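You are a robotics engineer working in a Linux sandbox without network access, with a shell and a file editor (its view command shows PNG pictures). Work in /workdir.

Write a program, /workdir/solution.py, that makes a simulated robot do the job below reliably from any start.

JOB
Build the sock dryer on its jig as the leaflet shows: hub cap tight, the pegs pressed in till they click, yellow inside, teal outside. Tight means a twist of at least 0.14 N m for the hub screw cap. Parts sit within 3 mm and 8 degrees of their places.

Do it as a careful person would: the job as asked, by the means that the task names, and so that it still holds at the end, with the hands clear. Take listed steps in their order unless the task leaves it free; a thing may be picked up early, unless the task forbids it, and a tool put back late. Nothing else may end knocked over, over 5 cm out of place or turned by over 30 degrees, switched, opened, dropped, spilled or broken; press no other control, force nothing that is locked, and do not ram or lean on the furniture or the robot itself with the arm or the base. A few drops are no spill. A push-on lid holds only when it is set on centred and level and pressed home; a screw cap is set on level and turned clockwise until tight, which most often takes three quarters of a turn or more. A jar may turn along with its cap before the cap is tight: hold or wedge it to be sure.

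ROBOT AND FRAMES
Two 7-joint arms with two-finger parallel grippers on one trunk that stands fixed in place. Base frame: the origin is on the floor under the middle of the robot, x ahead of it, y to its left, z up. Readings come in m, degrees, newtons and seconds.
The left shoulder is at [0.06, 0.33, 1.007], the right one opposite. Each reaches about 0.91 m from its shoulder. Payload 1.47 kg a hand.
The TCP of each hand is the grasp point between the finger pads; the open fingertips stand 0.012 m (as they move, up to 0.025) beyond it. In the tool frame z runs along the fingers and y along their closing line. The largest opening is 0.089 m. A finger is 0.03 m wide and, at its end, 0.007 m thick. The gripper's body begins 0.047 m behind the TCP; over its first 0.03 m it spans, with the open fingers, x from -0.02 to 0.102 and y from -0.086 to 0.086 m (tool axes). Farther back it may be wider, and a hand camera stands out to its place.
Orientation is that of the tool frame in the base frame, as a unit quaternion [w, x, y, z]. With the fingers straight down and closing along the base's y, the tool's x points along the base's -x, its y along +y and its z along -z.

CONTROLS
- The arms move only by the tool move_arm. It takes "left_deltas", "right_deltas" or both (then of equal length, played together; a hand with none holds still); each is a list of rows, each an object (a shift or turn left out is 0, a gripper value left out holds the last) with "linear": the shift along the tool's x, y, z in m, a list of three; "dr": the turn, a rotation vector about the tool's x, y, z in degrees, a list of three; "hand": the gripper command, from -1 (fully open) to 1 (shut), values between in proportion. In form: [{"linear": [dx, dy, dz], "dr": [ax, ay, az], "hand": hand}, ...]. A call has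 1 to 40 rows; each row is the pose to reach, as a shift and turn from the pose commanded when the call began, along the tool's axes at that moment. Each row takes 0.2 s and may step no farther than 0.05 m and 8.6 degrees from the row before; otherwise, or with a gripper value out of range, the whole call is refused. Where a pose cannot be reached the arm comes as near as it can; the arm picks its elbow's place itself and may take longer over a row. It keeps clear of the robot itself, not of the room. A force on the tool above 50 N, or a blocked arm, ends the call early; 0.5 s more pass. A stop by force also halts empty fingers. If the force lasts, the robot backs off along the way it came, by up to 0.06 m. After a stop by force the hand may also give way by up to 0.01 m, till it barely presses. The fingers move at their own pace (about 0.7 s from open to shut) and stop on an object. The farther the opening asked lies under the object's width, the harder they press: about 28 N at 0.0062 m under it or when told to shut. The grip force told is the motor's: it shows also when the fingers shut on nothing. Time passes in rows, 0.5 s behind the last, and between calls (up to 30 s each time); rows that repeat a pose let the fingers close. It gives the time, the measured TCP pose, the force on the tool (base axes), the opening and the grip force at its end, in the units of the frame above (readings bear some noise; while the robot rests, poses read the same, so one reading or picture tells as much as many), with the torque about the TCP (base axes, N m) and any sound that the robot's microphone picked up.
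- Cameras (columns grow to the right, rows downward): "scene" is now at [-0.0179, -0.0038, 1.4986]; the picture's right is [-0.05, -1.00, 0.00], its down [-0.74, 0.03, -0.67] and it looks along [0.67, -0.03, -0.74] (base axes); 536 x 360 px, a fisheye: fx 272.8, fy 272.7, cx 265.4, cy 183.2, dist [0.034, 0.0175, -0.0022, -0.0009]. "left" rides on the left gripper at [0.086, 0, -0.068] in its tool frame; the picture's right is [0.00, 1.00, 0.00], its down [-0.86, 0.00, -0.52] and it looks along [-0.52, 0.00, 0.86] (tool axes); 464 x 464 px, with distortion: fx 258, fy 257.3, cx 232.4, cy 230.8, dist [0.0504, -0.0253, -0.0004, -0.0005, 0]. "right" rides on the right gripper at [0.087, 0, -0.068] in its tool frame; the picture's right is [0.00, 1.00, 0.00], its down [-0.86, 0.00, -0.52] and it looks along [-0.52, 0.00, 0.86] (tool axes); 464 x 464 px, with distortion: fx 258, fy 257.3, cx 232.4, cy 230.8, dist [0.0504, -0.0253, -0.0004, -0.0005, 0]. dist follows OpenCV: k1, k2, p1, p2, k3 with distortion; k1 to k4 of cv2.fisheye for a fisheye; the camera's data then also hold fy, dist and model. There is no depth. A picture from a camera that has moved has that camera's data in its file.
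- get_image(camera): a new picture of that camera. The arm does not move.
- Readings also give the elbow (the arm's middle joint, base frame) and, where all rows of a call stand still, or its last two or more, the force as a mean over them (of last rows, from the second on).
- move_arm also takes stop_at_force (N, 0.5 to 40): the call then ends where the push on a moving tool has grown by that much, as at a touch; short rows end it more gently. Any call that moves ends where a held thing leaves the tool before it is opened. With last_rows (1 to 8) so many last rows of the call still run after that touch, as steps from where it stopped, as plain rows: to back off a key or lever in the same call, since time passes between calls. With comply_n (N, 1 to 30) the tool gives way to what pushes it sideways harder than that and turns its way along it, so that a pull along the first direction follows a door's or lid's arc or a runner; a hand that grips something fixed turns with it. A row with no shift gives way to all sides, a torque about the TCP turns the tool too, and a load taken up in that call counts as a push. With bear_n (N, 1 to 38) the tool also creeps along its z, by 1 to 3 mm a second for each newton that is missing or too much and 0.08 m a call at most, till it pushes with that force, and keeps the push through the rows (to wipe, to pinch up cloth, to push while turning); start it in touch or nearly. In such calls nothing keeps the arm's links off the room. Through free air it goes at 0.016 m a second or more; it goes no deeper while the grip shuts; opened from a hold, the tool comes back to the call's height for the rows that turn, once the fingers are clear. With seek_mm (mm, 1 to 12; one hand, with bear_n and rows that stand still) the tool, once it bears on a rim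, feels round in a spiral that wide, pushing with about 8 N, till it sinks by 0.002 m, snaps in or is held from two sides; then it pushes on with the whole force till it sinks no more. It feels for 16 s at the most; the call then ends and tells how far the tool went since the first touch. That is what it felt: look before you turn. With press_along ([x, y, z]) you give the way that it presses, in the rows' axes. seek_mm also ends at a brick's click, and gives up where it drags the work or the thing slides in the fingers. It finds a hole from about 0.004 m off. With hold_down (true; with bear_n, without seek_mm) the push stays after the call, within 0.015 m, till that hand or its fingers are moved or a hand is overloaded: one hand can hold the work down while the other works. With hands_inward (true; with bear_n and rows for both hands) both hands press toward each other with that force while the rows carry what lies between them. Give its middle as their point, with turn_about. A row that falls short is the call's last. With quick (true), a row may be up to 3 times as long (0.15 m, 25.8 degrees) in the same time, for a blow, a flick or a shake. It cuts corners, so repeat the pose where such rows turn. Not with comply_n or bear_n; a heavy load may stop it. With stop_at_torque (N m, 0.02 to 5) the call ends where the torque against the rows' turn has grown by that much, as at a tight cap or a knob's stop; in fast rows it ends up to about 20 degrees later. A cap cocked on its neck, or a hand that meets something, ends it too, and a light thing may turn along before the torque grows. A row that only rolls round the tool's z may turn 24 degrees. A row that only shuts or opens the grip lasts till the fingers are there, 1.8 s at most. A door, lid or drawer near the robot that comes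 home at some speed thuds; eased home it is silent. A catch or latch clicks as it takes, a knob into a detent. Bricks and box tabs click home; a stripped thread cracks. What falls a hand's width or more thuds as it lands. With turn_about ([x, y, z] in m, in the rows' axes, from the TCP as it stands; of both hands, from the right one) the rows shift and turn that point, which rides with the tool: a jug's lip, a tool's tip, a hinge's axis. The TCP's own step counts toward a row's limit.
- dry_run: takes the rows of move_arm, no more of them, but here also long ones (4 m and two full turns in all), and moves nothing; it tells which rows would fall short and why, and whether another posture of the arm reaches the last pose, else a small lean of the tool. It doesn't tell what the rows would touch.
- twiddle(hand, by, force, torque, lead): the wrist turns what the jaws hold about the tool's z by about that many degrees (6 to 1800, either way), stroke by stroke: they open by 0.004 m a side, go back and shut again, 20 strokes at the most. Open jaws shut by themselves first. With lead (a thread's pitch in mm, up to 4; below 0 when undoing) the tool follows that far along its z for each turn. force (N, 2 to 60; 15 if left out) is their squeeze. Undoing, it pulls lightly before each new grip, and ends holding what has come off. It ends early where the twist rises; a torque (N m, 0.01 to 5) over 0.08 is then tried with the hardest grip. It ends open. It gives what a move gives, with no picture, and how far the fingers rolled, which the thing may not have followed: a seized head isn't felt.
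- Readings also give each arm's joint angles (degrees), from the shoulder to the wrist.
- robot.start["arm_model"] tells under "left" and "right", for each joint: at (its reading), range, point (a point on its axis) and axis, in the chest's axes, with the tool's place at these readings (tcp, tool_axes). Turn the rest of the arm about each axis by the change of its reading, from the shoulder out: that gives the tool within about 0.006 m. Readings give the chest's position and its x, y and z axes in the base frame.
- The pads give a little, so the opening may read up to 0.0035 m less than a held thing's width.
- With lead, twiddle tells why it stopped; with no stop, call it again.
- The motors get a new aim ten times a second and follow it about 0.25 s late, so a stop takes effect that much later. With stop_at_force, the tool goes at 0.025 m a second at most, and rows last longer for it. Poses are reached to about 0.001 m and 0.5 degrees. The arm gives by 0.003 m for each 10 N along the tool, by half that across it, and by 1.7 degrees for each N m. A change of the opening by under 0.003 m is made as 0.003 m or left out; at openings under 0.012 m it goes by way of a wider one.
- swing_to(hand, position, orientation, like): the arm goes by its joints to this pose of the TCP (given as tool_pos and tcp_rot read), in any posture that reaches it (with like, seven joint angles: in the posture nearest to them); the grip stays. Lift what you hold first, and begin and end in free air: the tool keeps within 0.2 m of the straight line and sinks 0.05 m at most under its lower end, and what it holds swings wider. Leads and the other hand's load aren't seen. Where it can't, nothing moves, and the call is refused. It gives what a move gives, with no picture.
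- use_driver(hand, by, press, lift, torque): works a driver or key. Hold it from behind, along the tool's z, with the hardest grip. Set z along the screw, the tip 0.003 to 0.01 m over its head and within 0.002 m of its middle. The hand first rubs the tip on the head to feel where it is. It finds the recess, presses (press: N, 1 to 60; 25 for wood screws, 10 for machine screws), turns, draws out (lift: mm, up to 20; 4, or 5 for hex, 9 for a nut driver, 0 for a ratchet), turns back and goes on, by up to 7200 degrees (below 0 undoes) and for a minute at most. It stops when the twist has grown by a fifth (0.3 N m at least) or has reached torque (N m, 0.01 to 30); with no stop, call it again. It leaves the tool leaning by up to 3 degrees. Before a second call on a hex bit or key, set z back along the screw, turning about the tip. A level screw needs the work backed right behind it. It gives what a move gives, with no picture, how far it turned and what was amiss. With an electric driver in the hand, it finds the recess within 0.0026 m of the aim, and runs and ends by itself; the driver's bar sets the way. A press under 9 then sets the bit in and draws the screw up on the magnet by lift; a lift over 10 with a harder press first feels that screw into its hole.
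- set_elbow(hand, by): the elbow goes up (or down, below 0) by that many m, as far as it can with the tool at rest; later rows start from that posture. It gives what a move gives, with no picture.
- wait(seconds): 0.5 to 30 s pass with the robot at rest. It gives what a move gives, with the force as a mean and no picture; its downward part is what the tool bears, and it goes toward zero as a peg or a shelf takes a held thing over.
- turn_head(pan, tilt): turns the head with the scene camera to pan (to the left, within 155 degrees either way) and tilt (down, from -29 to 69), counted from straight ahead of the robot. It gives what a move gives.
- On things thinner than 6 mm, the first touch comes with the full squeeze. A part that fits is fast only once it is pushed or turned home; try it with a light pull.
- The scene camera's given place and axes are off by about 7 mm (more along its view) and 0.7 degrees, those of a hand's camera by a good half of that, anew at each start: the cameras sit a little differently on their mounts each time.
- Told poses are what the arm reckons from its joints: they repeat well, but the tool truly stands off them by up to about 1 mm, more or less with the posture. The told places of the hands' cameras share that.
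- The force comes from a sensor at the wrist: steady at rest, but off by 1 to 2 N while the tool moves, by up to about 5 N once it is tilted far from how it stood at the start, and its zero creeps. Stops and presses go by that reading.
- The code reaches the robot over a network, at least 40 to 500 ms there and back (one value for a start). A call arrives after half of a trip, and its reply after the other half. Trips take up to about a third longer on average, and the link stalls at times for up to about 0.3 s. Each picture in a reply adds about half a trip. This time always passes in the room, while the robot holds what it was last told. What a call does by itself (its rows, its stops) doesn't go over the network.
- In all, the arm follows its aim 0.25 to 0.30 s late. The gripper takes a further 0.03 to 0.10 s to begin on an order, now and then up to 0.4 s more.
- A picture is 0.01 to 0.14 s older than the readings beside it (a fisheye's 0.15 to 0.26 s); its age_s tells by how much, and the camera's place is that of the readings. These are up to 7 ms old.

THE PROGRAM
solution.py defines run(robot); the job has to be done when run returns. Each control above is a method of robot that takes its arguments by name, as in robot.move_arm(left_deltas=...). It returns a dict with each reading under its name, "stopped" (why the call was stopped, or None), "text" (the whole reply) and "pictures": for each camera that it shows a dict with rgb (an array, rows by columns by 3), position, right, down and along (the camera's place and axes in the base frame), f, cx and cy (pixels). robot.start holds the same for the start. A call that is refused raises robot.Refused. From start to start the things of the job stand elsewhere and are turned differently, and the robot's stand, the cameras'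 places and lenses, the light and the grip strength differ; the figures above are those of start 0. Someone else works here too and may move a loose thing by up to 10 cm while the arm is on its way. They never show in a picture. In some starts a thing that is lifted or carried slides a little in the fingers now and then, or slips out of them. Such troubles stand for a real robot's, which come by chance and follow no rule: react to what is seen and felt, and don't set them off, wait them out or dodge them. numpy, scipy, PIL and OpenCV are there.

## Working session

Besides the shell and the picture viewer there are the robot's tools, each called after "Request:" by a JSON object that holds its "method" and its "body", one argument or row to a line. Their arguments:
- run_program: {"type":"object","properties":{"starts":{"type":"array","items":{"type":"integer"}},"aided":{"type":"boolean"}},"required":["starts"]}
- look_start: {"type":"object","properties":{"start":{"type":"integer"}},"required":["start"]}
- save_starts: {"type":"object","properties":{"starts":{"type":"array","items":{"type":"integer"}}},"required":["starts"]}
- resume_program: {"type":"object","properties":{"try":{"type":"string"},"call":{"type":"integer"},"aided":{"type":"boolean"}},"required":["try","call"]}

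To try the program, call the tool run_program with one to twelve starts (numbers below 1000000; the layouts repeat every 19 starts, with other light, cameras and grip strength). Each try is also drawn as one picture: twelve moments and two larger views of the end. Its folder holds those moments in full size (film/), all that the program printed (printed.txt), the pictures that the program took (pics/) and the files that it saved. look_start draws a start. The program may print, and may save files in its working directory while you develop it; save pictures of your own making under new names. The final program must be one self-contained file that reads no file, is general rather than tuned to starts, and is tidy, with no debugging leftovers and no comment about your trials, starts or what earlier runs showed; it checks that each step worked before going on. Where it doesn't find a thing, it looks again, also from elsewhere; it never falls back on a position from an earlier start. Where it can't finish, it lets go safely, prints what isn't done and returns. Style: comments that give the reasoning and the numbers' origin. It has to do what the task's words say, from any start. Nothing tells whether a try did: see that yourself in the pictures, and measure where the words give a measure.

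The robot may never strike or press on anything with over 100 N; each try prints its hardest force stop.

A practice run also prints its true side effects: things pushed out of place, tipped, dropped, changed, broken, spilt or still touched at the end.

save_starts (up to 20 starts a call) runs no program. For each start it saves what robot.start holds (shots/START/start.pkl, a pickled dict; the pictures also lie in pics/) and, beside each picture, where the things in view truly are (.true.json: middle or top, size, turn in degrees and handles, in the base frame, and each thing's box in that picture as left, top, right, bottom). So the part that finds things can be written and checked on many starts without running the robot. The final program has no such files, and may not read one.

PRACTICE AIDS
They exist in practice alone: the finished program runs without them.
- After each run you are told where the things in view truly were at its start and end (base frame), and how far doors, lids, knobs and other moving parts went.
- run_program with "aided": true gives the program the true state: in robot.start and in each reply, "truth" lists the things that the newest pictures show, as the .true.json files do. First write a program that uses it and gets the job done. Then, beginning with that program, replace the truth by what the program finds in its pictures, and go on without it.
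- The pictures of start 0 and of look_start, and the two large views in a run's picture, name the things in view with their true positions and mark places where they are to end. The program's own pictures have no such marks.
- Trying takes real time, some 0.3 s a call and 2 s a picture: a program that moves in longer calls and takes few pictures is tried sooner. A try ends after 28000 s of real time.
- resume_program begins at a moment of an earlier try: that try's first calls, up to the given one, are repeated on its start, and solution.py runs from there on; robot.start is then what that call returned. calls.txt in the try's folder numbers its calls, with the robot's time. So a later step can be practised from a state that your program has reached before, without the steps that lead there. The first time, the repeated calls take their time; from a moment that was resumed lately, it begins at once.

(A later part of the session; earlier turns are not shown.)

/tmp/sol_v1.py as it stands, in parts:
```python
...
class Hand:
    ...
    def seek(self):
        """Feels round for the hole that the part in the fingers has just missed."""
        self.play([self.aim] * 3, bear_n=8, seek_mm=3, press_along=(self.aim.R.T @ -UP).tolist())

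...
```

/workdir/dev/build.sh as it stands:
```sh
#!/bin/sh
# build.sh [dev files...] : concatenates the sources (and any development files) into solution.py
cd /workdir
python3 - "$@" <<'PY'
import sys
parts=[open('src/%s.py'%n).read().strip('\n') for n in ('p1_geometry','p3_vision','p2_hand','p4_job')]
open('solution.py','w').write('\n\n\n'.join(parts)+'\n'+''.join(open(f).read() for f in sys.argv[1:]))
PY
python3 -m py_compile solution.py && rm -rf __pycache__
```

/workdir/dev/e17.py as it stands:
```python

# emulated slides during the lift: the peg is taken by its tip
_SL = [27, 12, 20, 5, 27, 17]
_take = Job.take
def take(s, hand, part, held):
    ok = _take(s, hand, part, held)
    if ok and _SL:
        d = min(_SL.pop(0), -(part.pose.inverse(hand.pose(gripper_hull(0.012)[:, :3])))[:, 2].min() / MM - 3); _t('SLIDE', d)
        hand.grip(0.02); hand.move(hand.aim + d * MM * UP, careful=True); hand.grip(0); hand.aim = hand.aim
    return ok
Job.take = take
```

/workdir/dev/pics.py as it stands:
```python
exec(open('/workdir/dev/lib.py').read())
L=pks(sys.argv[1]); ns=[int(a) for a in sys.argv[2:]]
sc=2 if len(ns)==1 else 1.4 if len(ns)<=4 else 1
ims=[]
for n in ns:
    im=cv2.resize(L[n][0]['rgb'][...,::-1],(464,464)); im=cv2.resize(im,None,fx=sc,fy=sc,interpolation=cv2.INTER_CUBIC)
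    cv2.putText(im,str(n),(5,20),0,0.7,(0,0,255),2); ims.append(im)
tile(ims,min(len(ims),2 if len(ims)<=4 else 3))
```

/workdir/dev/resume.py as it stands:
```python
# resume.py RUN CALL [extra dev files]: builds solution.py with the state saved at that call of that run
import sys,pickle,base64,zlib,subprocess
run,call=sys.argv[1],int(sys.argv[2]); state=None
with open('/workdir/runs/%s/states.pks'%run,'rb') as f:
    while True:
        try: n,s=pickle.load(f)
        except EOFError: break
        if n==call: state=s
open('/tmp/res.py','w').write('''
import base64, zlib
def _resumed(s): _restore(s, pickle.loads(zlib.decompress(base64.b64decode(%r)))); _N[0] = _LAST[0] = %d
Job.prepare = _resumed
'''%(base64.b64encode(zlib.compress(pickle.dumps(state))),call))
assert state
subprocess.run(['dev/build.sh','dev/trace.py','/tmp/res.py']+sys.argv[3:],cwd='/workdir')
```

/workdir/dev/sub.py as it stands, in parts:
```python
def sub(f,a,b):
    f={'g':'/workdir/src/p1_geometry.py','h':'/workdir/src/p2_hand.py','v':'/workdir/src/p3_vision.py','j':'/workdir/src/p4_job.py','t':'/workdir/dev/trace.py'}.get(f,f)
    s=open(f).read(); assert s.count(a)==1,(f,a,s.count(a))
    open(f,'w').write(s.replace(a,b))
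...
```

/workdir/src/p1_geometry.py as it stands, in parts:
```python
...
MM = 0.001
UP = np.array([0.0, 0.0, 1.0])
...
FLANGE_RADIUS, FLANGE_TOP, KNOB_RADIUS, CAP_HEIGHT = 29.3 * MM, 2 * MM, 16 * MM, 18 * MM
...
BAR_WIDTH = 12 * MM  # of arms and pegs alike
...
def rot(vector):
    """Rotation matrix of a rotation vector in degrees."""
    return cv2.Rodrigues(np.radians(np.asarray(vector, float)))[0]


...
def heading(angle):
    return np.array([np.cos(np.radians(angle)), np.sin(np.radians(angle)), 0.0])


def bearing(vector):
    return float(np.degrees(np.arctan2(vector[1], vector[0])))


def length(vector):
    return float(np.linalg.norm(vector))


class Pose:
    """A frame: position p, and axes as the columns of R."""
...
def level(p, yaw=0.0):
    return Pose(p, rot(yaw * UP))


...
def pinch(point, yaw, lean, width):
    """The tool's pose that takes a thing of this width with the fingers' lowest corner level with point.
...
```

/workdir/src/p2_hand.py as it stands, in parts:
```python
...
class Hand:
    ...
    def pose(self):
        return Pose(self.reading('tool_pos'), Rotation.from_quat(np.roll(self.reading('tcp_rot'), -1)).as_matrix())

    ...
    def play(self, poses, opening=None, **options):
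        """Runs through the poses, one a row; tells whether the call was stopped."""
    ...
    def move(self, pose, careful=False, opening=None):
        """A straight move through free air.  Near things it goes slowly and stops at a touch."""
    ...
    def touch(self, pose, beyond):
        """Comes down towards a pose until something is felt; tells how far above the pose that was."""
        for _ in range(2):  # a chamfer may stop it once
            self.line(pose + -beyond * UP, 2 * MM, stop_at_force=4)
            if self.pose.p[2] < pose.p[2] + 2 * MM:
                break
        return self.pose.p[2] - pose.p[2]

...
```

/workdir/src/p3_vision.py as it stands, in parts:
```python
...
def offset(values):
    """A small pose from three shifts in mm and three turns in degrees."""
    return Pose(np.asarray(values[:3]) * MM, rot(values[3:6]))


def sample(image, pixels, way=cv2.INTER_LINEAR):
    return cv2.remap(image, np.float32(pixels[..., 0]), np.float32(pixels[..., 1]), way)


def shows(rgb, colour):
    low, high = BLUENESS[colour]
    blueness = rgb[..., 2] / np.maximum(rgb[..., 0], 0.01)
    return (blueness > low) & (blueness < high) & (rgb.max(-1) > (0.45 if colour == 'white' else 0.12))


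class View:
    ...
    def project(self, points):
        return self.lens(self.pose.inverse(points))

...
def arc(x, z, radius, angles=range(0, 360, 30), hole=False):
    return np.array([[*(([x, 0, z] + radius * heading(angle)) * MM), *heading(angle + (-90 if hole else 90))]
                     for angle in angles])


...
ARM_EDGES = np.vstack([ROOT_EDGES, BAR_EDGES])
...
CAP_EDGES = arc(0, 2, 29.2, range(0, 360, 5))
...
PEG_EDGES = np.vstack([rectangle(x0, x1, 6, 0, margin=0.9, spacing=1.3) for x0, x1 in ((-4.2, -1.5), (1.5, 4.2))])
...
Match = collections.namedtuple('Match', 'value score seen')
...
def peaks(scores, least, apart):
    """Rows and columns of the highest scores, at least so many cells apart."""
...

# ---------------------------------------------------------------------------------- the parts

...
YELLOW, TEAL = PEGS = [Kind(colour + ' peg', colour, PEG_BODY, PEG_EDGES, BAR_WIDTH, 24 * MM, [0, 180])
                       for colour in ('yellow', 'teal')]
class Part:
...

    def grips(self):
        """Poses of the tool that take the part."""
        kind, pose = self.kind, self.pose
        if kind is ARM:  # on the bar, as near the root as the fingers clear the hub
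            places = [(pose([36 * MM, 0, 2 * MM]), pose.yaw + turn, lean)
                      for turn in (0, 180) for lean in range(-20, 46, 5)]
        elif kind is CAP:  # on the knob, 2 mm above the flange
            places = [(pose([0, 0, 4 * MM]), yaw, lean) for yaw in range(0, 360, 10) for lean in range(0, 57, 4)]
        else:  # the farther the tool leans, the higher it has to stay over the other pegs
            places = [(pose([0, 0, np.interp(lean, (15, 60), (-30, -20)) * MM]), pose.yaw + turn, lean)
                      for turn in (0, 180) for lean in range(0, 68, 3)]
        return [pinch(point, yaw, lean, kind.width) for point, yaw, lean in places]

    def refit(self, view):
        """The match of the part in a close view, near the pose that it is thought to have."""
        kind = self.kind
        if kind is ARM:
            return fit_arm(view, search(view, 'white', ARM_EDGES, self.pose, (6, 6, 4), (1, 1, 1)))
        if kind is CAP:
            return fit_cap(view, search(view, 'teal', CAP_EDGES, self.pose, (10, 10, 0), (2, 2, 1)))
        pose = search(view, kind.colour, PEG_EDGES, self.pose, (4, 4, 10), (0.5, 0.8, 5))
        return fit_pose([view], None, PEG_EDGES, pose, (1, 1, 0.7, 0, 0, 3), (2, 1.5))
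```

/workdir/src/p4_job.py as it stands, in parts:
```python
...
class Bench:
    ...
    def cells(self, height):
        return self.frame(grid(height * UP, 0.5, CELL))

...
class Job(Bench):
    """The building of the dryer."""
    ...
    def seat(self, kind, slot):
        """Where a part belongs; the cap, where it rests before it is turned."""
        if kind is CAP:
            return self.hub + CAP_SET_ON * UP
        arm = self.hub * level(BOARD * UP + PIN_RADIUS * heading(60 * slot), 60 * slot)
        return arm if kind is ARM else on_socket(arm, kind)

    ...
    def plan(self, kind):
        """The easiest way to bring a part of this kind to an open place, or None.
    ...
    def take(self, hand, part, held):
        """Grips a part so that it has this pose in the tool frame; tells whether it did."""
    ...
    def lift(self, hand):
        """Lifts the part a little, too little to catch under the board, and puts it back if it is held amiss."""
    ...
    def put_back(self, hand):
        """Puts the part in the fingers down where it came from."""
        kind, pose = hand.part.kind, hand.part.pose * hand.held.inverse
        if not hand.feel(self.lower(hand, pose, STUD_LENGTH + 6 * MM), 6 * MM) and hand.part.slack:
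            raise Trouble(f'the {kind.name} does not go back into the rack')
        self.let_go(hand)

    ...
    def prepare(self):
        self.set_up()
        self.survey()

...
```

```bash
cd /workdir && python3 dev/resume.py 037_start67 517 dev/e17.py && cat dev/trace.py dev/tr.sh dev/lib.py dev/off.py dev/e16.py
```

```text
# ======== development trace (not part of the final program)
import pickle, time, traceback
np.set_printoptions(precision=1, suppress=True, linewidth=200)
_LOG = []; _T = open('trace.txt', 'w'); _JOB = []; _N = [0]; _LAST = [0]
def _t(*a): print('#%d' % _N[0], *a, file=_T, flush=True)
def _P(p): return '%s/%.1f' % (p.p * 1000, p.yaw)
_call, _picture = Link.call, Link.picture
def call(self, control, **kw):
    _N[0] += 1
    try: r = _call(self, control, **kw)
    except Trouble:
        if control == 'swing_to': _t('REFUSED', np.array(kw['position']) * 1000, np.array(kw['like']), 'from', np.array(self.readings[kw['hand'] + '_joint angles']))
        raise
    _LAST[0] = _N[0]
    if control == 'wait': return r
    side = kw.get('hand') or ('left' if 'left_deltas' in kw else 'right')
    extra = [l[:110] for l in r['text'].split('\n') if not l.startswith(('left_', 'right_', 'chest', 'head', 'time', 'left joints', 'right joints', 'stops so'))]
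    opts = {k: v for k, v in kw.items() if k.startswith(('stop', 'bear', 'seek'))}
    rows = kw.get(side + '_deltas', [])
    _t('    ', control[:5], side[0], len(rows), opts or '', np.array(r[side + '_tool_pos']) * 1000, 'F', np.array(r[side + '_contact_force']), 'Tz', r[side + '_ft_torque'][2], 'w', r[side + '_opening'], extra or '')
    return r
def picture(self, camera):
    _N[0] += 1
    reply = self.robot.get_image(camera=camera); p = reply['pictures'][camera]
    h = [h for h in getattr(_JOB[0], 'hands', []) if h.side == camera] if _JOB else []
    info = dict(self.readings, pictures=None, side=camera, arm_model=None, truth=reply.get('truth'))
    if h and hasattr(h[0], 'camera'): info['camera'] = (h[0].camera.p, h[0].camera.R)
    if h: info.update(mount=(h[0].mount.p, h[0].mount.R), white=h[0].white, held=h[0].part and (h[0].part.kind.name, h[0].held.p, h[0].held.R), hub=_JOB[0].hub and (_JOB[0].hub.p, _JOB[0].hub.R))
    with open('log.pks', 'ab') as f: pickle.dump((str(_N[0]), p, info), f)
    _t('  picture', camera)
    return p
Link.call, Link.picture = call, picture
def _wrap(cls, name, before=None, after=None):
    f = getattr(cls, name)
    def g(*a, **k):
        if before: _t(name, before(*a, **k))
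        try: r = f(*a, **k)
        except Trouble as e:
            _t(name, 'TROUBLE', e); raise
        if after: _t(name, '->', after(r, *a, **k))
        return r
    setattr(cls, name, g)
def _lean(p): return round(float(np.degrees(np.arctan2(p.R[2, 0], -p.R[2, 2]))))
_wrap(Bench, 'calibrate', after=lambda r, s, h: (h.side, r is not None, h.mount.p * 1000, np.round(rotvec(h.mount.R) * 10), _P(s.hub)))
_wrap(Bench, 'survey', after=lambda r, s: ' '.join('%s%s' % (p.kind.name[0], _P(p.pose) if p.kind in (ARM, CAP) else '') for p in s.parts))
_wrap(Job, 'plan', after=lambda r, s, k: r and (k.name, r.hand.side, _P(r.part.pose), 'slot %.0f' % wrap(s.hub.yaw + 60 * r.slot), 'yaw %.0f' % (r.part.pose * r.held.inverse).yaw, 'lean', _lean(r.part.pose * r.held.inverse), r.turn))
_wrap(Job, 'measure', after=lambda r, s, h, p, pose: (r, _P(p.pose)))
_wrap(Job, 'hub_shift', after=lambda r, *a: r * 1000)
_wrap(Hand, 'touch', after=lambda r, h, p, *a: '%.1f' % (r * 1000))
_wrap(Job, 'lower', after=lambda r, s, h, p, *a: '%.1f' % ((r.p - p.p)[2] * 1000))
_wrap(Job, 'put_back', after=lambda *a: '')
_wrap(Job, 'fit_seated_arm', after=lambda r, s, v, slot: _P(s.seat(ARM, slot).inverse * r))
_wrap(Hand, 'press', after=lambda r, h, p: (r, 'dz %.1f' % ((h.pose.p - p.p)[2] * 1000), h.force))
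_wrap(Hand, 'ease', before=lambda h, p: ((h.aim.p - h.pose.p) * 1000, rotvec(h.aim.R @ h.pose.R.T)), after=lambda r, h, p: ((h.pose.p - p.p) * 1000, rotvec(h.pose.R @ p.R.T), h.force))
_wrap(Job, 'slide', before=lambda s, h, p, st, w: (_P(p.pose), w * 1000, 'tilt %.0f yaw %.0f' % (np.degrees(np.arccos(-st.R[2, 2])), st.yaw)), after=lambda r, s, h, p, *a: _P(p.pose))
def _freeze(x):
    if isinstance(x, Pose): return ('@pose', x.p, x.R)
    if isinstance(x, Kind): return ('@kind', x.name)
    if isinstance(x, Part): return ('@part', id(x), _freeze(vars(x)))
    if isinstance(x, Hand): return ('@hand', x.side)
    if isinstance(x, dict): return ('@dict', [(_freeze(k), _freeze(v)) for k, v in x.items()])
    if isinstance(x, (list, tuple, set)): return ('@' + type(x).__name__, [_freeze(v) for v in x])
    return x
def _thaw(x, job, parts={}):
    if not isinstance(x, tuple): return x
    if x[0] == '@pose': return Pose(*x[1:])
    if x[0] == '@kind': return next(k for k in (ARM, CAP, YELLOW, TEAL) if k.name == x[1])
    if x[0] == '@part':
        if x[1] not in parts: parts[x[1]] = Part.__new__(Part); vars(parts[x[1]]).update(_thaw(x[2], job))
        return parts[x[1]]
    if x[0] == '@hand': return next(h for h in job.hands if h.side == x[1])
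    if x[0] == '@dict': return {_thaw(k, job): _thaw(v, job) for k, v in x[1]}
    return dict(list=list, tuple=tuple, set=set)[x[0][1:]](_thaw(v, job) for v in x[1])
def _save(s, *a):
    state = _freeze([{k: v for k, v in vars(s).items() if k not in ('link', 'room', 'hands', 'dice')}, vars(s.room)]
                    + [{k: getattr(h, k) for k in ('aim', 'part', 'held', 'camera', 'mount', 'white')} for h in s.hands])
    with open('states.pks', 'ab') as f: pickle.dump((_LAST[0], state), f)
    return 'STATE %d %s t=%.0f' % (_LAST[0], a[0].name if a else '', s.link.readings['time_s'])
def _restore(s, state):
    for obj, d in zip([s, s.room] + s.hands, _thaw(state, s)): vars(obj).update(d)
    s.troubles = 0
_wrap(Job, 'fit_one', before=_save); _wrap(Job, 'tighten', before=_save, after=lambda *a: '')
_hold = Job.check_hold
def check_hold(s, h, v):
    b = h.held; _hold(s, h, v); d = b.inverse * h.held; _t('hold', d.p * 1000, rotvec(d.R))
Job.check_hold = check_hold
_fit = fit
def fit(views, colour, model, spread, reaches, start=0):
    m = _fit(views, colour, model, spread, reaches, start)
    if not any(f.name in ('spot_parts', 'calibrate', 'check_hold') for f in traceback.extract_stack()): _t('  fit', m.value, '%.2f %.2f' % (m.score, m.seen))
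    return m
_init = Job.__init__
def init(s, robot): _JOB[:] = [s]; _init(s, robot)
Job.__init__ = init
#!/bin/sh
# tr.sh RUN [from] [to]: the trace without calls and pictures
awk -v a=${2:-0} -v b=${3:-99999} '{n=substr($1,2)+0} n>=a && n<=b' /workdir/runs/$1/trace.txt | grep -v '^#[0-9]*      \|  picture ' | grep -v '(False, ' | cut -c1-150
import pickle, time, sys
for _f in ('p1_geometry','p2_hand','p3_vision'): exec(open('/workdir/src/%s.py'%_f).read())
np.set_printoptions(precision=2, suppress=True, linewidth=200)
def load(run): return {n:(p,r) for n,p,r in pickle.load(open('/workdir/runs/%s/log.pkl'%run,'rb'))}
def toolpose(r,side=None):
    side=side or r['side']
    return Pose(r[side+'_tool_pos'], Rotation.from_quat(np.roll(r[side+'_tcp_rot'],-1)).as_matrix())
def calib(A, side):
    v=View(A[side+'hub0'][0]); h=spot_jig(v,np.array([.71,.03,.82]),0.06,0.82+BOARD+np.arange(-0.06,0.061,0.005))
    m=fit_hub(v,h); vs=[View(A[side+'hub%d'%i][0]) for i in (0,1,2,5,6)]
    cams=[toolpose(A[side+'hub%d'%i][1]).inverse*v.told for i,v in zip((0,1,2,5,6),vs)]
    cam=Pose(np.mean([c.p for c in cams],0),Rotation.from_matrix([c.R for c in cams]).mean().as_matrix())
    vs=[View(A[side+'hub%d'%i][0]) for i in (0,1,2,5,6)]
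    c=calibrate(vs,[fit_hub(v,m.value.p).value for v in vs],cam)
    rgb,seen=v.colours(rim(c.value[1].p+BOARD*UP,0.1)[None]); white=255*np.median(rgb[seen],0)/BOARD_COLOUR
    return c.value[0],c.value[1],white,c.score
def view_of(pr,mount,white):
    p,r=pr; T=toolpose(r)
    return View(p,mount,white).hiding([T(q[:,:3]) for q in finger_parts(r[r['side']+'_opening'])])
def draw(v,sets,sc=2,mask=True):
    im=np.uint8(np.clip(v.rgb[...,::-1]*220,0,255)); 
    if mask: im[v.clear==0,0]=160
    im=cv2.resize(im,None,fx=sc,fy=sc,interpolation=cv2.INTER_CUBIC)
    for pts in sets:
        for u in v.project(pts): cv2.circle(im,tuple(np.int32(np.round(((u+0.5)*sc-0.5)*16))),10,(0,0,255),-1,cv2.LINE_AA,4)
    return im[::-1,::-1]
def tile(ims,w):
    ims=list(ims)
    while len(ims)%w: ims.append(ims[0]*0)
    cv2.imwrite('/tmp/v.png',np.vstack([np.hstack(ims[i:i+w]) for i in range(0,len(ims),w)]))
class FakeRobot:
    class Refused(Exception): pass
    def __init__(s,n): s.start=pickle.load(open('/workdir/shots/%d/start.pkl'%n,'rb'))
def pks(run):
    out={}
    with open('/workdir/runs/%s/log.pks'%run,'rb') as f:
        while True:
            try: n,p,r=pickle.load(f)
            except EOFError: break
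            out[int(n)]=(p,r)
    return out
def vw(pr):
    p,r=pr
    if 'mount' not in r: return View(p)
    T=toolpose(r)
    if 'camera' in r: p=dict(p,position=T.p-View(p).told.R@Pose(*r['camera']).inverse.p)
    v=View(p,Pose(*r['mount']),r['white'])
    return v.hiding([T(q[:,:3]) for q in finger_parts(r[r['side']+'_opening'])])
# offline job from a saved state: job(run, call); moves teleport and are checked for clearance
import pickle, time, sys, os
os.chdir('/tmp')
for _f in ('p1_geometry','p3_vision','p2_hand','p4_job'): exec(open('/workdir/src/%s.py'%_f).read())
np.set_printoptions(precision=1, suppress=True, linewidth=200)
_src=open('/workdir/dev/trace.py').read(); exec(_src[_src.index('def _thaw'):_src.index('def _save')])
def P(p): return '%s/%.0f' % (p.p[:2] * 1000, p.yaw)
class Fake:
    class Refused(Exception): pass
    def __init__(s,n): s.start=pickle.load(open('/workdir/shots/%d/start.pkl'%n,'rb'))
    def get_image(s,camera): return s.start
def states(run):
    out={}
    with open('/workdir/runs/%s/states.pks'%run,'rb') as f:
        while True:
            try: n,s=pickle.load(f)
            except EOFError: return out
            out[n]=s
def job(run,call=None):
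    j=Job(Fake(int(run.split('start')[1])%19)); S=states(run); s=S[call or max(S)]
    for obj,d in zip([j,j.room]+j.hands,_thaw(s,j,{}) if 0 else _thaw(s,j)): vars(obj).update(d)
    return j

_SEEN = {}
def _truth(robot, tag):
    for cam in ('scene', 'right'):
        for t in robot.get_image(camera=cam).get('truth') or []:
            m = t['centre']
            if 'peg' in t['name'] and 0.83 < m[2] < 0.856:
                key = (t['name'][:4], round(bearing(np.array(m) - [0.71, 0.03, 0]) / 30) * 30)
                if key not in _SEEN or abs(_SEEN[key] - m[2]) > 0.0009: print(_N[0], tag, key, m, t['tilt']); _SEEN[key] = m[2]
def _spy(cls, name):
    f = getattr(cls, name)
    def g(s, *a, **k):
        _truth(s.link.robot, 'before ' + name); r = f(s, *a, **k); _truth(s.link.robot, 'after ' + name); return r
    setattr(cls, name, g)
_spy(Job, 'let_go')
```

Request:
{"method": "resume_program", "body": {
  "try": "037_start67",
  "call": 517
}}

```text
start 67: the program ran to its end; ended at 1134 s after 242 calls; force stops 0; side effects: none; picture: runs/040_start67/film.png
truly, at the start (base frame, m): sock dryer arm middle [0.509, 0.247, 0.739], turned 93.0 degrees; sock dryer arm middle [0.597, 0.318, 0.739], turned 81.0 degrees; sock dryer arm middle [0.662, 0.348, 0.739], turned 79.0 degrees; sock dryer arm middle [0.72, 0.311, 0.739], turned 88.0 degrees; sock dryer arm middle [0.765, 0.347, 0.739], turned 86.0 degrees; sock dryer arm middle [0.859, 0.297, 0.739], turned 89.0 degrees; yellow sock peg middle [0.604, -0.228, 0.767], turned 0.0 degrees; teal sock peg middle [0.712, -0.228, 0.767], turned 0.0 degrees; yellow sock peg middle [0.604, -0.27, 0.767], turned 0.0 degrees; teal sock peg middle [0.712, -0.27, 0.767], turned 0.0 degrees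; yellow sock peg middle [0.604, -0.312, 0.767], turned 0.0 degrees; teal sock peg middle [0.712, -0.312, 0.767], turned 0.0 degrees; yellow sock peg middle [0.658, -0.228, 0.767], turned 0.0 degrees; teal sock peg middle [0.766, -0.228, 0.767], turned 0.0 degrees; yellow sock peg middle [0.658, -0.27, 0.767], turned 0.0 degrees; teal sock peg middle [0.766, -0.27, 0.767], turned 0.0 degrees
truly, at the end (base frame, m): sock dryer arm middle [0.71, -0.059, 0.817], turned -90.0 degrees; sock dryer arm middle [0.788, 0.075, 0.817], turned 30.0 degrees; sock dryer arm middle [0.788, -0.014, 0.817], turned -30.0 degrees; sock dryer arm middle [0.711, 0.121, 0.817], turned 89.0 degrees; sock dryer arm middle [0.632, -0.015, 0.817], turned -150.0 degrees; sock dryer arm middle [0.633, 0.075, 0.817], turned 150.0 degrees; yellow sock peg middle [0.79, 0.077, 0.846], turned 30.0 degrees; teal sock peg middle [0.845, 0.108, 0.846], turned 30.0 degrees; yellow sock peg middle [0.79, -0.015, 0.849], turned -30.0 degrees; teal sock peg middle [0.844, -0.047, 0.846], turned -30.0 degrees; yellow sock peg middle [0.711, 0.123, 0.846], turned 90.0 degrees; teal sock peg middle [0.711, 0.186, 0.846], turned 90.0 degrees; yellow sock peg middle [0.63, -0.016, 0.846], turned 31.0 degrees; teal sock peg middle [0.575, -0.047, 0.846], turned 30.0 degrees; yellow sock peg middle [0.631, 0.076, 0.846], turned -29.0 degrees; teal sock peg middle [0.576, 0.108, 0.846], turned -30.0 degrees
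[]
```

```bash
cd /workdir && dev/tr.sh 040_start67 | grep -E 'SLIDE|lower|touch|press|TROUBLE' | cut -c1-110; ls runs/037_start67; grep -o 'yellow sock peg middle [^;]*' runs/037_start67/*.txt | tail -6
```

```text
#523 SLIDE 17.087054608965648
#537 lower -> 16.9
#539 touch -> 7.8
#549 press -> (True, 'dz -0.2', array([ 0.4, -0.6, 19.3]))
#560 SLIDE 12
#574 lower -> 12.5
#576 touch -> 8.1
#587 press -> (True, 'dz -0.9', array([ 0.7,  0.2, 20.5]))
#599 SLIDE 17.85267728978335
#613 lower -> 17.8
#615 touch -> 7.7
#627 press -> (True, 'dz -0.1', array([-1.7, -0.6,  2.4]))
#639 SLIDE 5
#655 lower -> 0.0
#657 touch -> 13.4
#661 touch -> 13.5
#665 touch -> 15.2
#669 touch -> 13.3
#679 press -> (True, 'dz 4.3', array([-1.4, -1.5, 22.8]))
#691 SLIDE 26.740644485726108
#705 lower -> 26.4
#707 touch -> 7.9
#717 press -> (True, 'dz -1.7', array([ 0. ,  0.1, 21.7]))
#729 SLIDE 17
#743 lower -> 16.5
#745 touch -> 7.5
#752 press -> (True, 'dz 0.3', array([-1.1, -0.2, 17.3]))
calls.txt
film
film.png
log.pks
pics
printed.txt
solution.py
states.pks
trace.txt
```

```bash
cd /workdir
cat > dev/e18.py <<'E'

def build(s):
    s.prepare(); plan = s.plan(TEAL); hand = plan.hand
    while not s.take(hand, plan.part, plan.held): pass
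    s.lift(hand); pose = hand.part.pose * hand.held.inverse; out = []
    for d in [(0,0),(1,0),(2,0),(3,0),(-1,0),(-2,0),(-3,0),(0,1),(0,2),(0,3),(0,-1),(0,-2),(0,-3)]:
        p = pose + np.r_[d, 0] * MM
        hand.move(hand.aim + 0 * UP); hand.play([Pose(np.r_[hand.pose.p[:2], pose.p[2] + 18 * MM], pose.R)] * 2)
        hand.play([p + 19 * MM * UP, p + 15 * MM * UP])
        out.append((d, round(hand.touch(p, 0) * 1000, 1)))
    print(out); s.put_back(hand)
Job.build = build
E
python3 dev/resume.py 037_start67 517 dev/e18.py; python3 dev/pics.py 028_start63 595 598
```

```text
(no output)
```

View /tmp/v.png

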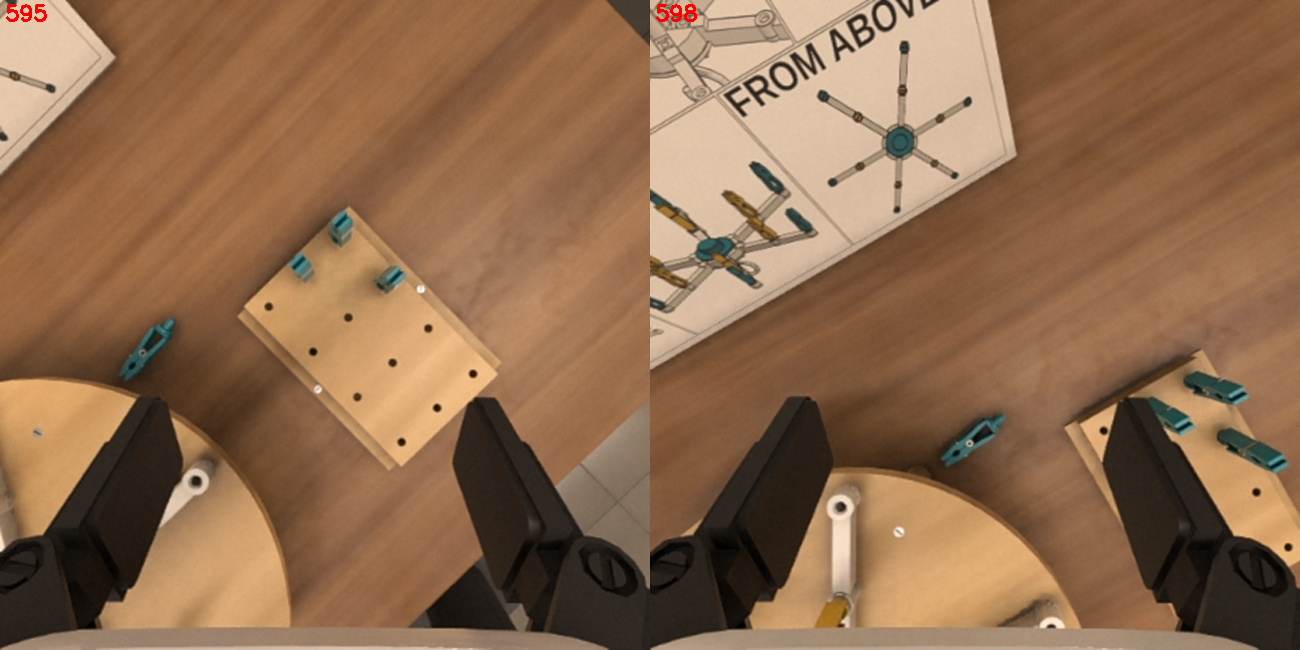

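Request:
{"method": "resume_program", "body": {
  "try": "037_start67",
  "call": 517
}}

```text
start 67: the program ran to its end; ended at 912 s after 80 calls; force stops 0; side effects: none; picture: runs/041_start67/film.png
truly, at the start (base frame, m): sock dryer arm middle [0.509, 0.247, 0.739], turned 93.0 degrees; sock dryer arm middle [0.597, 0.318, 0.739], turned 81.0 degrees; sock dryer arm middle [0.662, 0.348, 0.739], turned 79.0 degrees; sock dryer arm middle [0.72, 0.311, 0.739], turned 88.0 degrees; sock dryer arm middle [0.765, 0.347, 0.739], turned 86.0 degrees; sock dryer arm middle [0.859, 0.297, 0.739], turned 89.0 degrees; yellow sock peg middle [0.604, -0.228, 0.767], turned 0.0 degrees; teal sock peg middle [0.712, -0.228, 0.767], turned 0.0 degrees; yellow sock peg middle [0.604, -0.27, 0.767], turned 0.0 degrees; teal sock peg middle [0.712, -0.27, 0.767], turned 0.0 degrees; yellow sock peg middle [0.604, -0.312, 0.767], turned 0.0 degrees; teal sock peg middle [0.712, -0.312, 0.767], turned 0.0 degrees; yellow sock peg middle [0.658, -0.228, 0.767], turned 0.0 degrees; teal sock peg middle [0.766, -0.228, 0.767], turned 0.0 degrees; yellow sock peg middle [0.658, -0.27, 0.767], turned 0.0 degrees; teal sock peg middle [0.766, -0.27, 0.767], turned 0.0 degrees
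truly, at the end (base frame, m): sock dryer arm middle [0.71, -0.059, 0.817], turned -90.0 degrees; sock dryer arm middle [0.789, 0.075, 0.817], turned 30.0 degrees; sock dryer arm middle [0.788, -0.014, 0.817], turned -29.0 degrees; sock dryer arm middle [0.71, 0.12, 0.817], turned 90.0 degrees; sock dryer arm middle [0.632, -0.014, 0.817], turned -151.0 degrees; sock dryer arm middle [0.633, 0.075, 0.817], turned 150.0 degrees; yellow sock peg middle [0.791, 0.076, 0.846], turned 30.0 degrees; teal sock peg middle [0.712, -0.228, 0.767], turned 0.0 degrees; yellow sock peg middle [0.79, -0.015, 0.849], turned -29.0 degrees; teal sock peg middle [0.712, -0.27, 0.767], turned 0.0 degrees; yellow sock peg middle [0.71, 0.122, 0.846], turned 91.0 degrees; teal sock peg middle [0.713, -0.312, 0.767], turned -1.0 degrees; yellow sock peg middle [0.63, -0.015, 0.846], turned 30.0 degrees; teal sock peg middle [0.766, -0.228, 0.767], turned 0.0 degrees; yellow sock peg middle [0.631, 0.076, 0.846], turned -29.0 degrees; teal sock peg middle [0.766, -0.27, 0.767], turned 0.0 degrees
[((0, 0), np.float64(0.1)), ((1, 0), np.float64(0.2)), ((2, 0), np.float64(9.9)), ((3, 0), np.float64(9.9)), ((-1, 0), np.float64(0.4)), ((-2, 0), np.float64(9.1)), ((-3, 0), np.float64(10.1)), ((0, 1), np.float64(-0.0)), ((0, 2), np.float64(9.1)), ((0, 3), np.float64(10.1)), ((0, -1), np.float64(-0.0)), ((0, -2), np.float64(9.9)), ((0, -3), np.float64(9.8))]
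[]
```

```bash
cd /workdir && cat dev/sub.py && mkdir -p dev/bak6 && cp src/*.py dev/bak6/ && cat > /tmp/ed.py <<'E'
exec(open('/workdir/dev/sub.py').read())
s = open('/workdir/src/p3_vision.py').read()
head = s[:s.index('# ---------------------------------------------------------------------------------- the parts')]
new = '''# ---------------------------------------------------------------------------------- fallen parts

# A part that has slipped out of the fingers may lie in any attitude, so its edges are not known beforehand.
# It is found by its silhouette in several views instead.
Clue = collections.namedtuple('Clue', 'view votes')
# Steps along, across and round the upright, then up, in pitch and in roll, that each move a part by about 1 mm.
STEPS = np.eye(6)[[0, 1, 5, 2, 4, 3]] * [1, 1, 1, 5, 1.5, 1.5]


def clue(view, colour):
    """Each pixel's vote on a part of a colour: 1 for it, -1 on bare wood, 0 where something may hide it."""
    hit = cv2.morphologyEx(np.uint8(shows(view.rgb, colour)), cv2.MORPH_CLOSE, np.ones((5, 5)))  # over its slots
    return Clue(view, np.float32(view.clear * np.where(hit, 1, -1 * shows(view.rgb, 'wood'))))


def blobs(clues, cells, allowed):
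    """Strengths and places of what lies on a grid of cells, where no view sees bare wood."""
    votes = np.array([[sample(votes, view.project(cells + height * MM * UP), cv2.INTER_NEAREST)
                       for view, votes in clues] for height in (6, 14, 22)])
    scores = cv2.GaussianBlur(((votes.min(1) >= 0) * votes.sum(1)).max(0) * allowed, (0, 0), 2)
    # A peg that shows in one view scores 0.4, a screw's head 0.1.
    return [(scores[place], cells[place]) for place in peaks(scores.copy(), 0.2, 18)]


def covered(clues, kind, pose):
    """The votes on which a part at a pose falls."""
    found = []
    for view, votes in clues:
        mask = np.zeros(votes.shape, np.uint8)
        for piece in kind.pieces:
            cv2.fillConvexPoly(mask, cv2.convexHull(np.int32(16 * view.project(pose(piece)))), 1, shift=4)
        found.append(votes[mask > 0])
    return np.concatenate(found)


def fit_shape(clues, kind, pose, steps):
    """The sum of the most votes that a part can cover by such steps from a pose, and its pose then."""
    best = covered(clues, kind, pose).sum()
    for size in (4, 2, 1, 0.5, 0.25):
        before = -np.inf
        while best > before:
            before = best
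            for step in np.vstack([steps, -steps]):
                frame = level(pose(kind.middle), bearing(pose.R @ kind.axis))
                trial = frame * offset(size * step) * frame.inverse * pose
                total = covered(clues, kind, trial).sum()
                if total > best:
                    best, pose = total, trial
    return best, pose


def shape_match(clues, kind, pose):
    votes = covered(clues, kind, pose)
    return Match(pose, votes.sum() / max(np.abs(votes).sum(), 1), np.abs(votes).sum() / max(len(votes), 1))


def spot_fallen(clues, kind, place):
    """The match of a part that lies about at a place on a level top, or on something low that stands there."""
    yaw, height = max(itertools.product(range(0, 180, 8), (0, 14 * MM)), key=lambda guess: covered(
        clues, kind, level(place + guess[1] * UP, guess[0]) * kind.rests[-1]).sum())
    guesses = [level(place, yaw + turn) * rest for rest in kind.rests for turn in (0, 180)]
    (votes, pose), (free_votes, free_pose) = (
        max((fit_shape(clues, kind, guess + rise * UP, steps) for guess in guesses), key=lambda found: found[0])
        for rise, steps in ((0, STEPS[:3]), (height, STEPS)))
    # Three more freedoms always gain a few votes; lying flat is the likelier, and is known more exactly.
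    return shape_match(clues, kind, pose if votes > 0.93 * free_votes else free_pose)


# ---------------------------------------------------------------------------------- the parts

def block(x, *sections):
    """The corners of a convex piece from rectangles (z, length, width) round an upright line at x, in mm."""
    return np.array([[x + i * long / 2, j * wide / 2, z] for z, long, wide in sections
                     for i in (-1, 1) for j in (-1, 1)]) * MM


def drum(x, radius, *heights):
    return np.vstack([arc(x, z, radius)[:, :3] for z in heights])


class Kind:
    """One kind of part; its measures are given in mm.

    body: cylinders (one end, other end, radius) that enclose it.  pieces: its shape, as convex pieces.
    rests: the turns that give the attitudes in which it rests, the right one first.
    handles: points on its axis where the fingers can take it in any attitude.
    width, opening: between the pads, and of the fingers before and after.  turns: under which it fits its seat."""

    def __init__(self, name, colour, body, pieces, rests, handles, edges, width, opening, turns):
        self.name, self.colour, self.pieces, self.edges, self.turns = name, colour, pieces, edges, turns
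        self.handles, self.width, self.opening = np.array(handles) * MM, width, opening
        self.body = [(np.array(a) * MM, np.array(b) * MM, radius * MM) for a, b, radius in body]
        skin = []
        for a, b, radius in self.body:
            across = np.linalg.svd([b - a])[2][1:]
            skin += [[*(middle + radius * heading(angle)[:2] @ across), 0] for angle in range(0, 360, 30)
                     for middle in np.linspace(a, b, int(length(b - a) / (10 * MM)) + 2)]
        self.skin, self.corners = np.array(skin), np.vstack(pieces)
        self.middle, self.axis = self.skin[:, :3].mean(0), self.body[0][1] - self.body[0][0]
        # Its poses when it rests with its middle over the origin of a level top.
        self.rests = [Pose(-np.r_[(R @ self.middle)[:2], (self.corners @ R[2]).min()], R) for R in rests]

    def solids(self, pose):
        for a, b, radius in self.body:
            a, b = pose(a), pose(b)
            lying = radius * length((b - a)[:2]) / length(b - a)
            inset = 0.75 * lying * (b - a) / length(b - a)  # as the room's solids have round ends
            yield a + inset, b - inset, radius, max(a[2], b[2]) + lying


# On its side, an arm rests on its root and its middle socket; on its back, on its root and its end socket.
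ARM = Kind('arm', 'white', [((-8.8, 0, 8.8), (138.2, 0, 8.8), 8.8)],
           [block(4.05, (0, 25.7, 11.7), (17.6, 25.7, 11.7)), block(73, (0, 113, 11.7), (12.7, 113, 11.7)),
            drum(67, 8.4, 0, 15.05), drum(129.8, 8.4, 0, 15.05)],
           [rot([0, pitch, 0]) @ rot([roll, 0, 0]) for roll, pitch in ((0, 0), (90, -1.9), (-90, -1.9), (180, 1.3))],
           [(38, 0, 6.35), (98, 0, 6.35)], ARM_EDGES, BAR_WIDTH, 24 * MM, [0])
CAP = Kind('cap', 'teal', [((0, 0, 0), (0, 0, 2), 29.3), ((0, 0, 0), (0, 0, 18), 16)],
           [drum(0, 29.3, 0, 2), drum(0, 16, 2, 18)], [np.eye(3)],
           [(0, 0, 9)], CAP_EDGES, 2 * KNOB_RADIUS, 43 * MM, range(0, 360, 15))
# A peg that has toppled lies on a flat side, or on the two bulges of its profile.
YELLOW, TEAL = PEGS = [Kind(colour + ' peg', colour, [((0, 0, 0), (0, 0, -55), 8.5), ((0, 0, -55), (0, 0, -65), 3)],
                            [block(0, (0, 8.4, 12), (-20, 13.2, 12), (-28, 12.6, 12)),
                             block(0, (-28, 12.6, 12), (-50, 16, 12), (-55, 13, 12)), drum(0, 3, -55, -65)],
                            [np.eye(3), rot([0, 92.7, 0]), rot([0, 90, 0]) @ rot([0, 0, 90])],
                            [(0, 0, -21), (0, 0, -36)], PEG_EDGES, BAR_WIDTH, 24 * MM, [0, 180])
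                       for colour in ('yellow', 'teal')]


class Part:
    def __init__(self, kind, pose):
        self.kind, self.pose = kind, pose

    @property
    def middle(self):
        return self.pose(self.kind.middle)

    @property
    def rest(self):
        """Of its kind's rests, the one nearest to its attitude."""
        return max(self.kind.rests, key=lambda rest: rest.R[2] @ self.pose.R[2])

    @property
    def askew(self):
        return self.rest.R[2] @ self.pose.R[2] < np.cos(np.radians(4))

    @property
    def fallen(self):
        return self.askew or self.rest is not self.kind.rests[0]

    @property
    def stands(self):
        return self.kind in PEGS and self.rest is self.kind.rests[0]

    @property
    def slack(self):
        """How far the part can slide down in the fingers without falling out."""
        return 30 * MM if self.stands else 0

'''
s = head + new + s[s.index('    def grips(self):'):]
s = s.replace('''    def refit(self, view):
        """The match of the part in a close view, near the pose that it is thought to have."""
        kind = self.kind
''', '''    def rough_grips(self):
        """Poses of the tool that take the part just to move it, however it lies."""
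        if self.kind is CAP or self.stands:
            return self.grips()
        yaw = bearing(self.pose.R @ self.kind.axis)
        return [pinch(handle - 4 * MM * UP, yaw + turn, lean, self.kind.width) for turn in (0, 180)
                for handle in self.pose(self.kind.handles) for lean in (-38, -30, -15, 0, 15, 30, 42, 52, 60)]

    def refit(self, view):
        """The match of the part in a close view, near the pose that it is thought to have."""
        kind = self.kind
        if self.fallen:
            clues = [clue(view, kind.colour)]
            return shape_match(clues, kind, fit_shape(clues, kind, self.pose, STEPS[:3])[1])
''')
open('/workdir/src/p3_vision.py', 'w').write(s)
E
python3 /tmp/ed.py && dev/build.sh
```

```text
def sub(f,a,b):
    f={'g':'/workdir/src/p1_geometry.py','h':'/workdir/src/p2_hand.py','v':'/workdir/src/p3_vision.py','j':'/workdir/src/p4_job.py','t':'/workdir/dev/trace.py'}.get(f,f)
    s=open(f).read(); assert s.count(a)==1,(f,a,s.count(a))
    open(f,'w').write(s.replace(a,b))
def span(f,a,b,new):
    "replaces from a up to (not including) b"
    f={'g':'/workdir/src/p1_geometry.py','h':'/workdir/src/p2_hand.py','v':'/workdir/src/p3_vision.py','j':'/workdir/src/p4_job.py','t':'/workdir/dev/trace.py'}.get(f,f)
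    s=open(f).read(); assert s.count(a)==1,(f,a,s.count(a)); i=s.index(a); k=s.index(b,i+1) if b else len(s)
    open(f,'w').write(s[:i]+new+s[k:])
```

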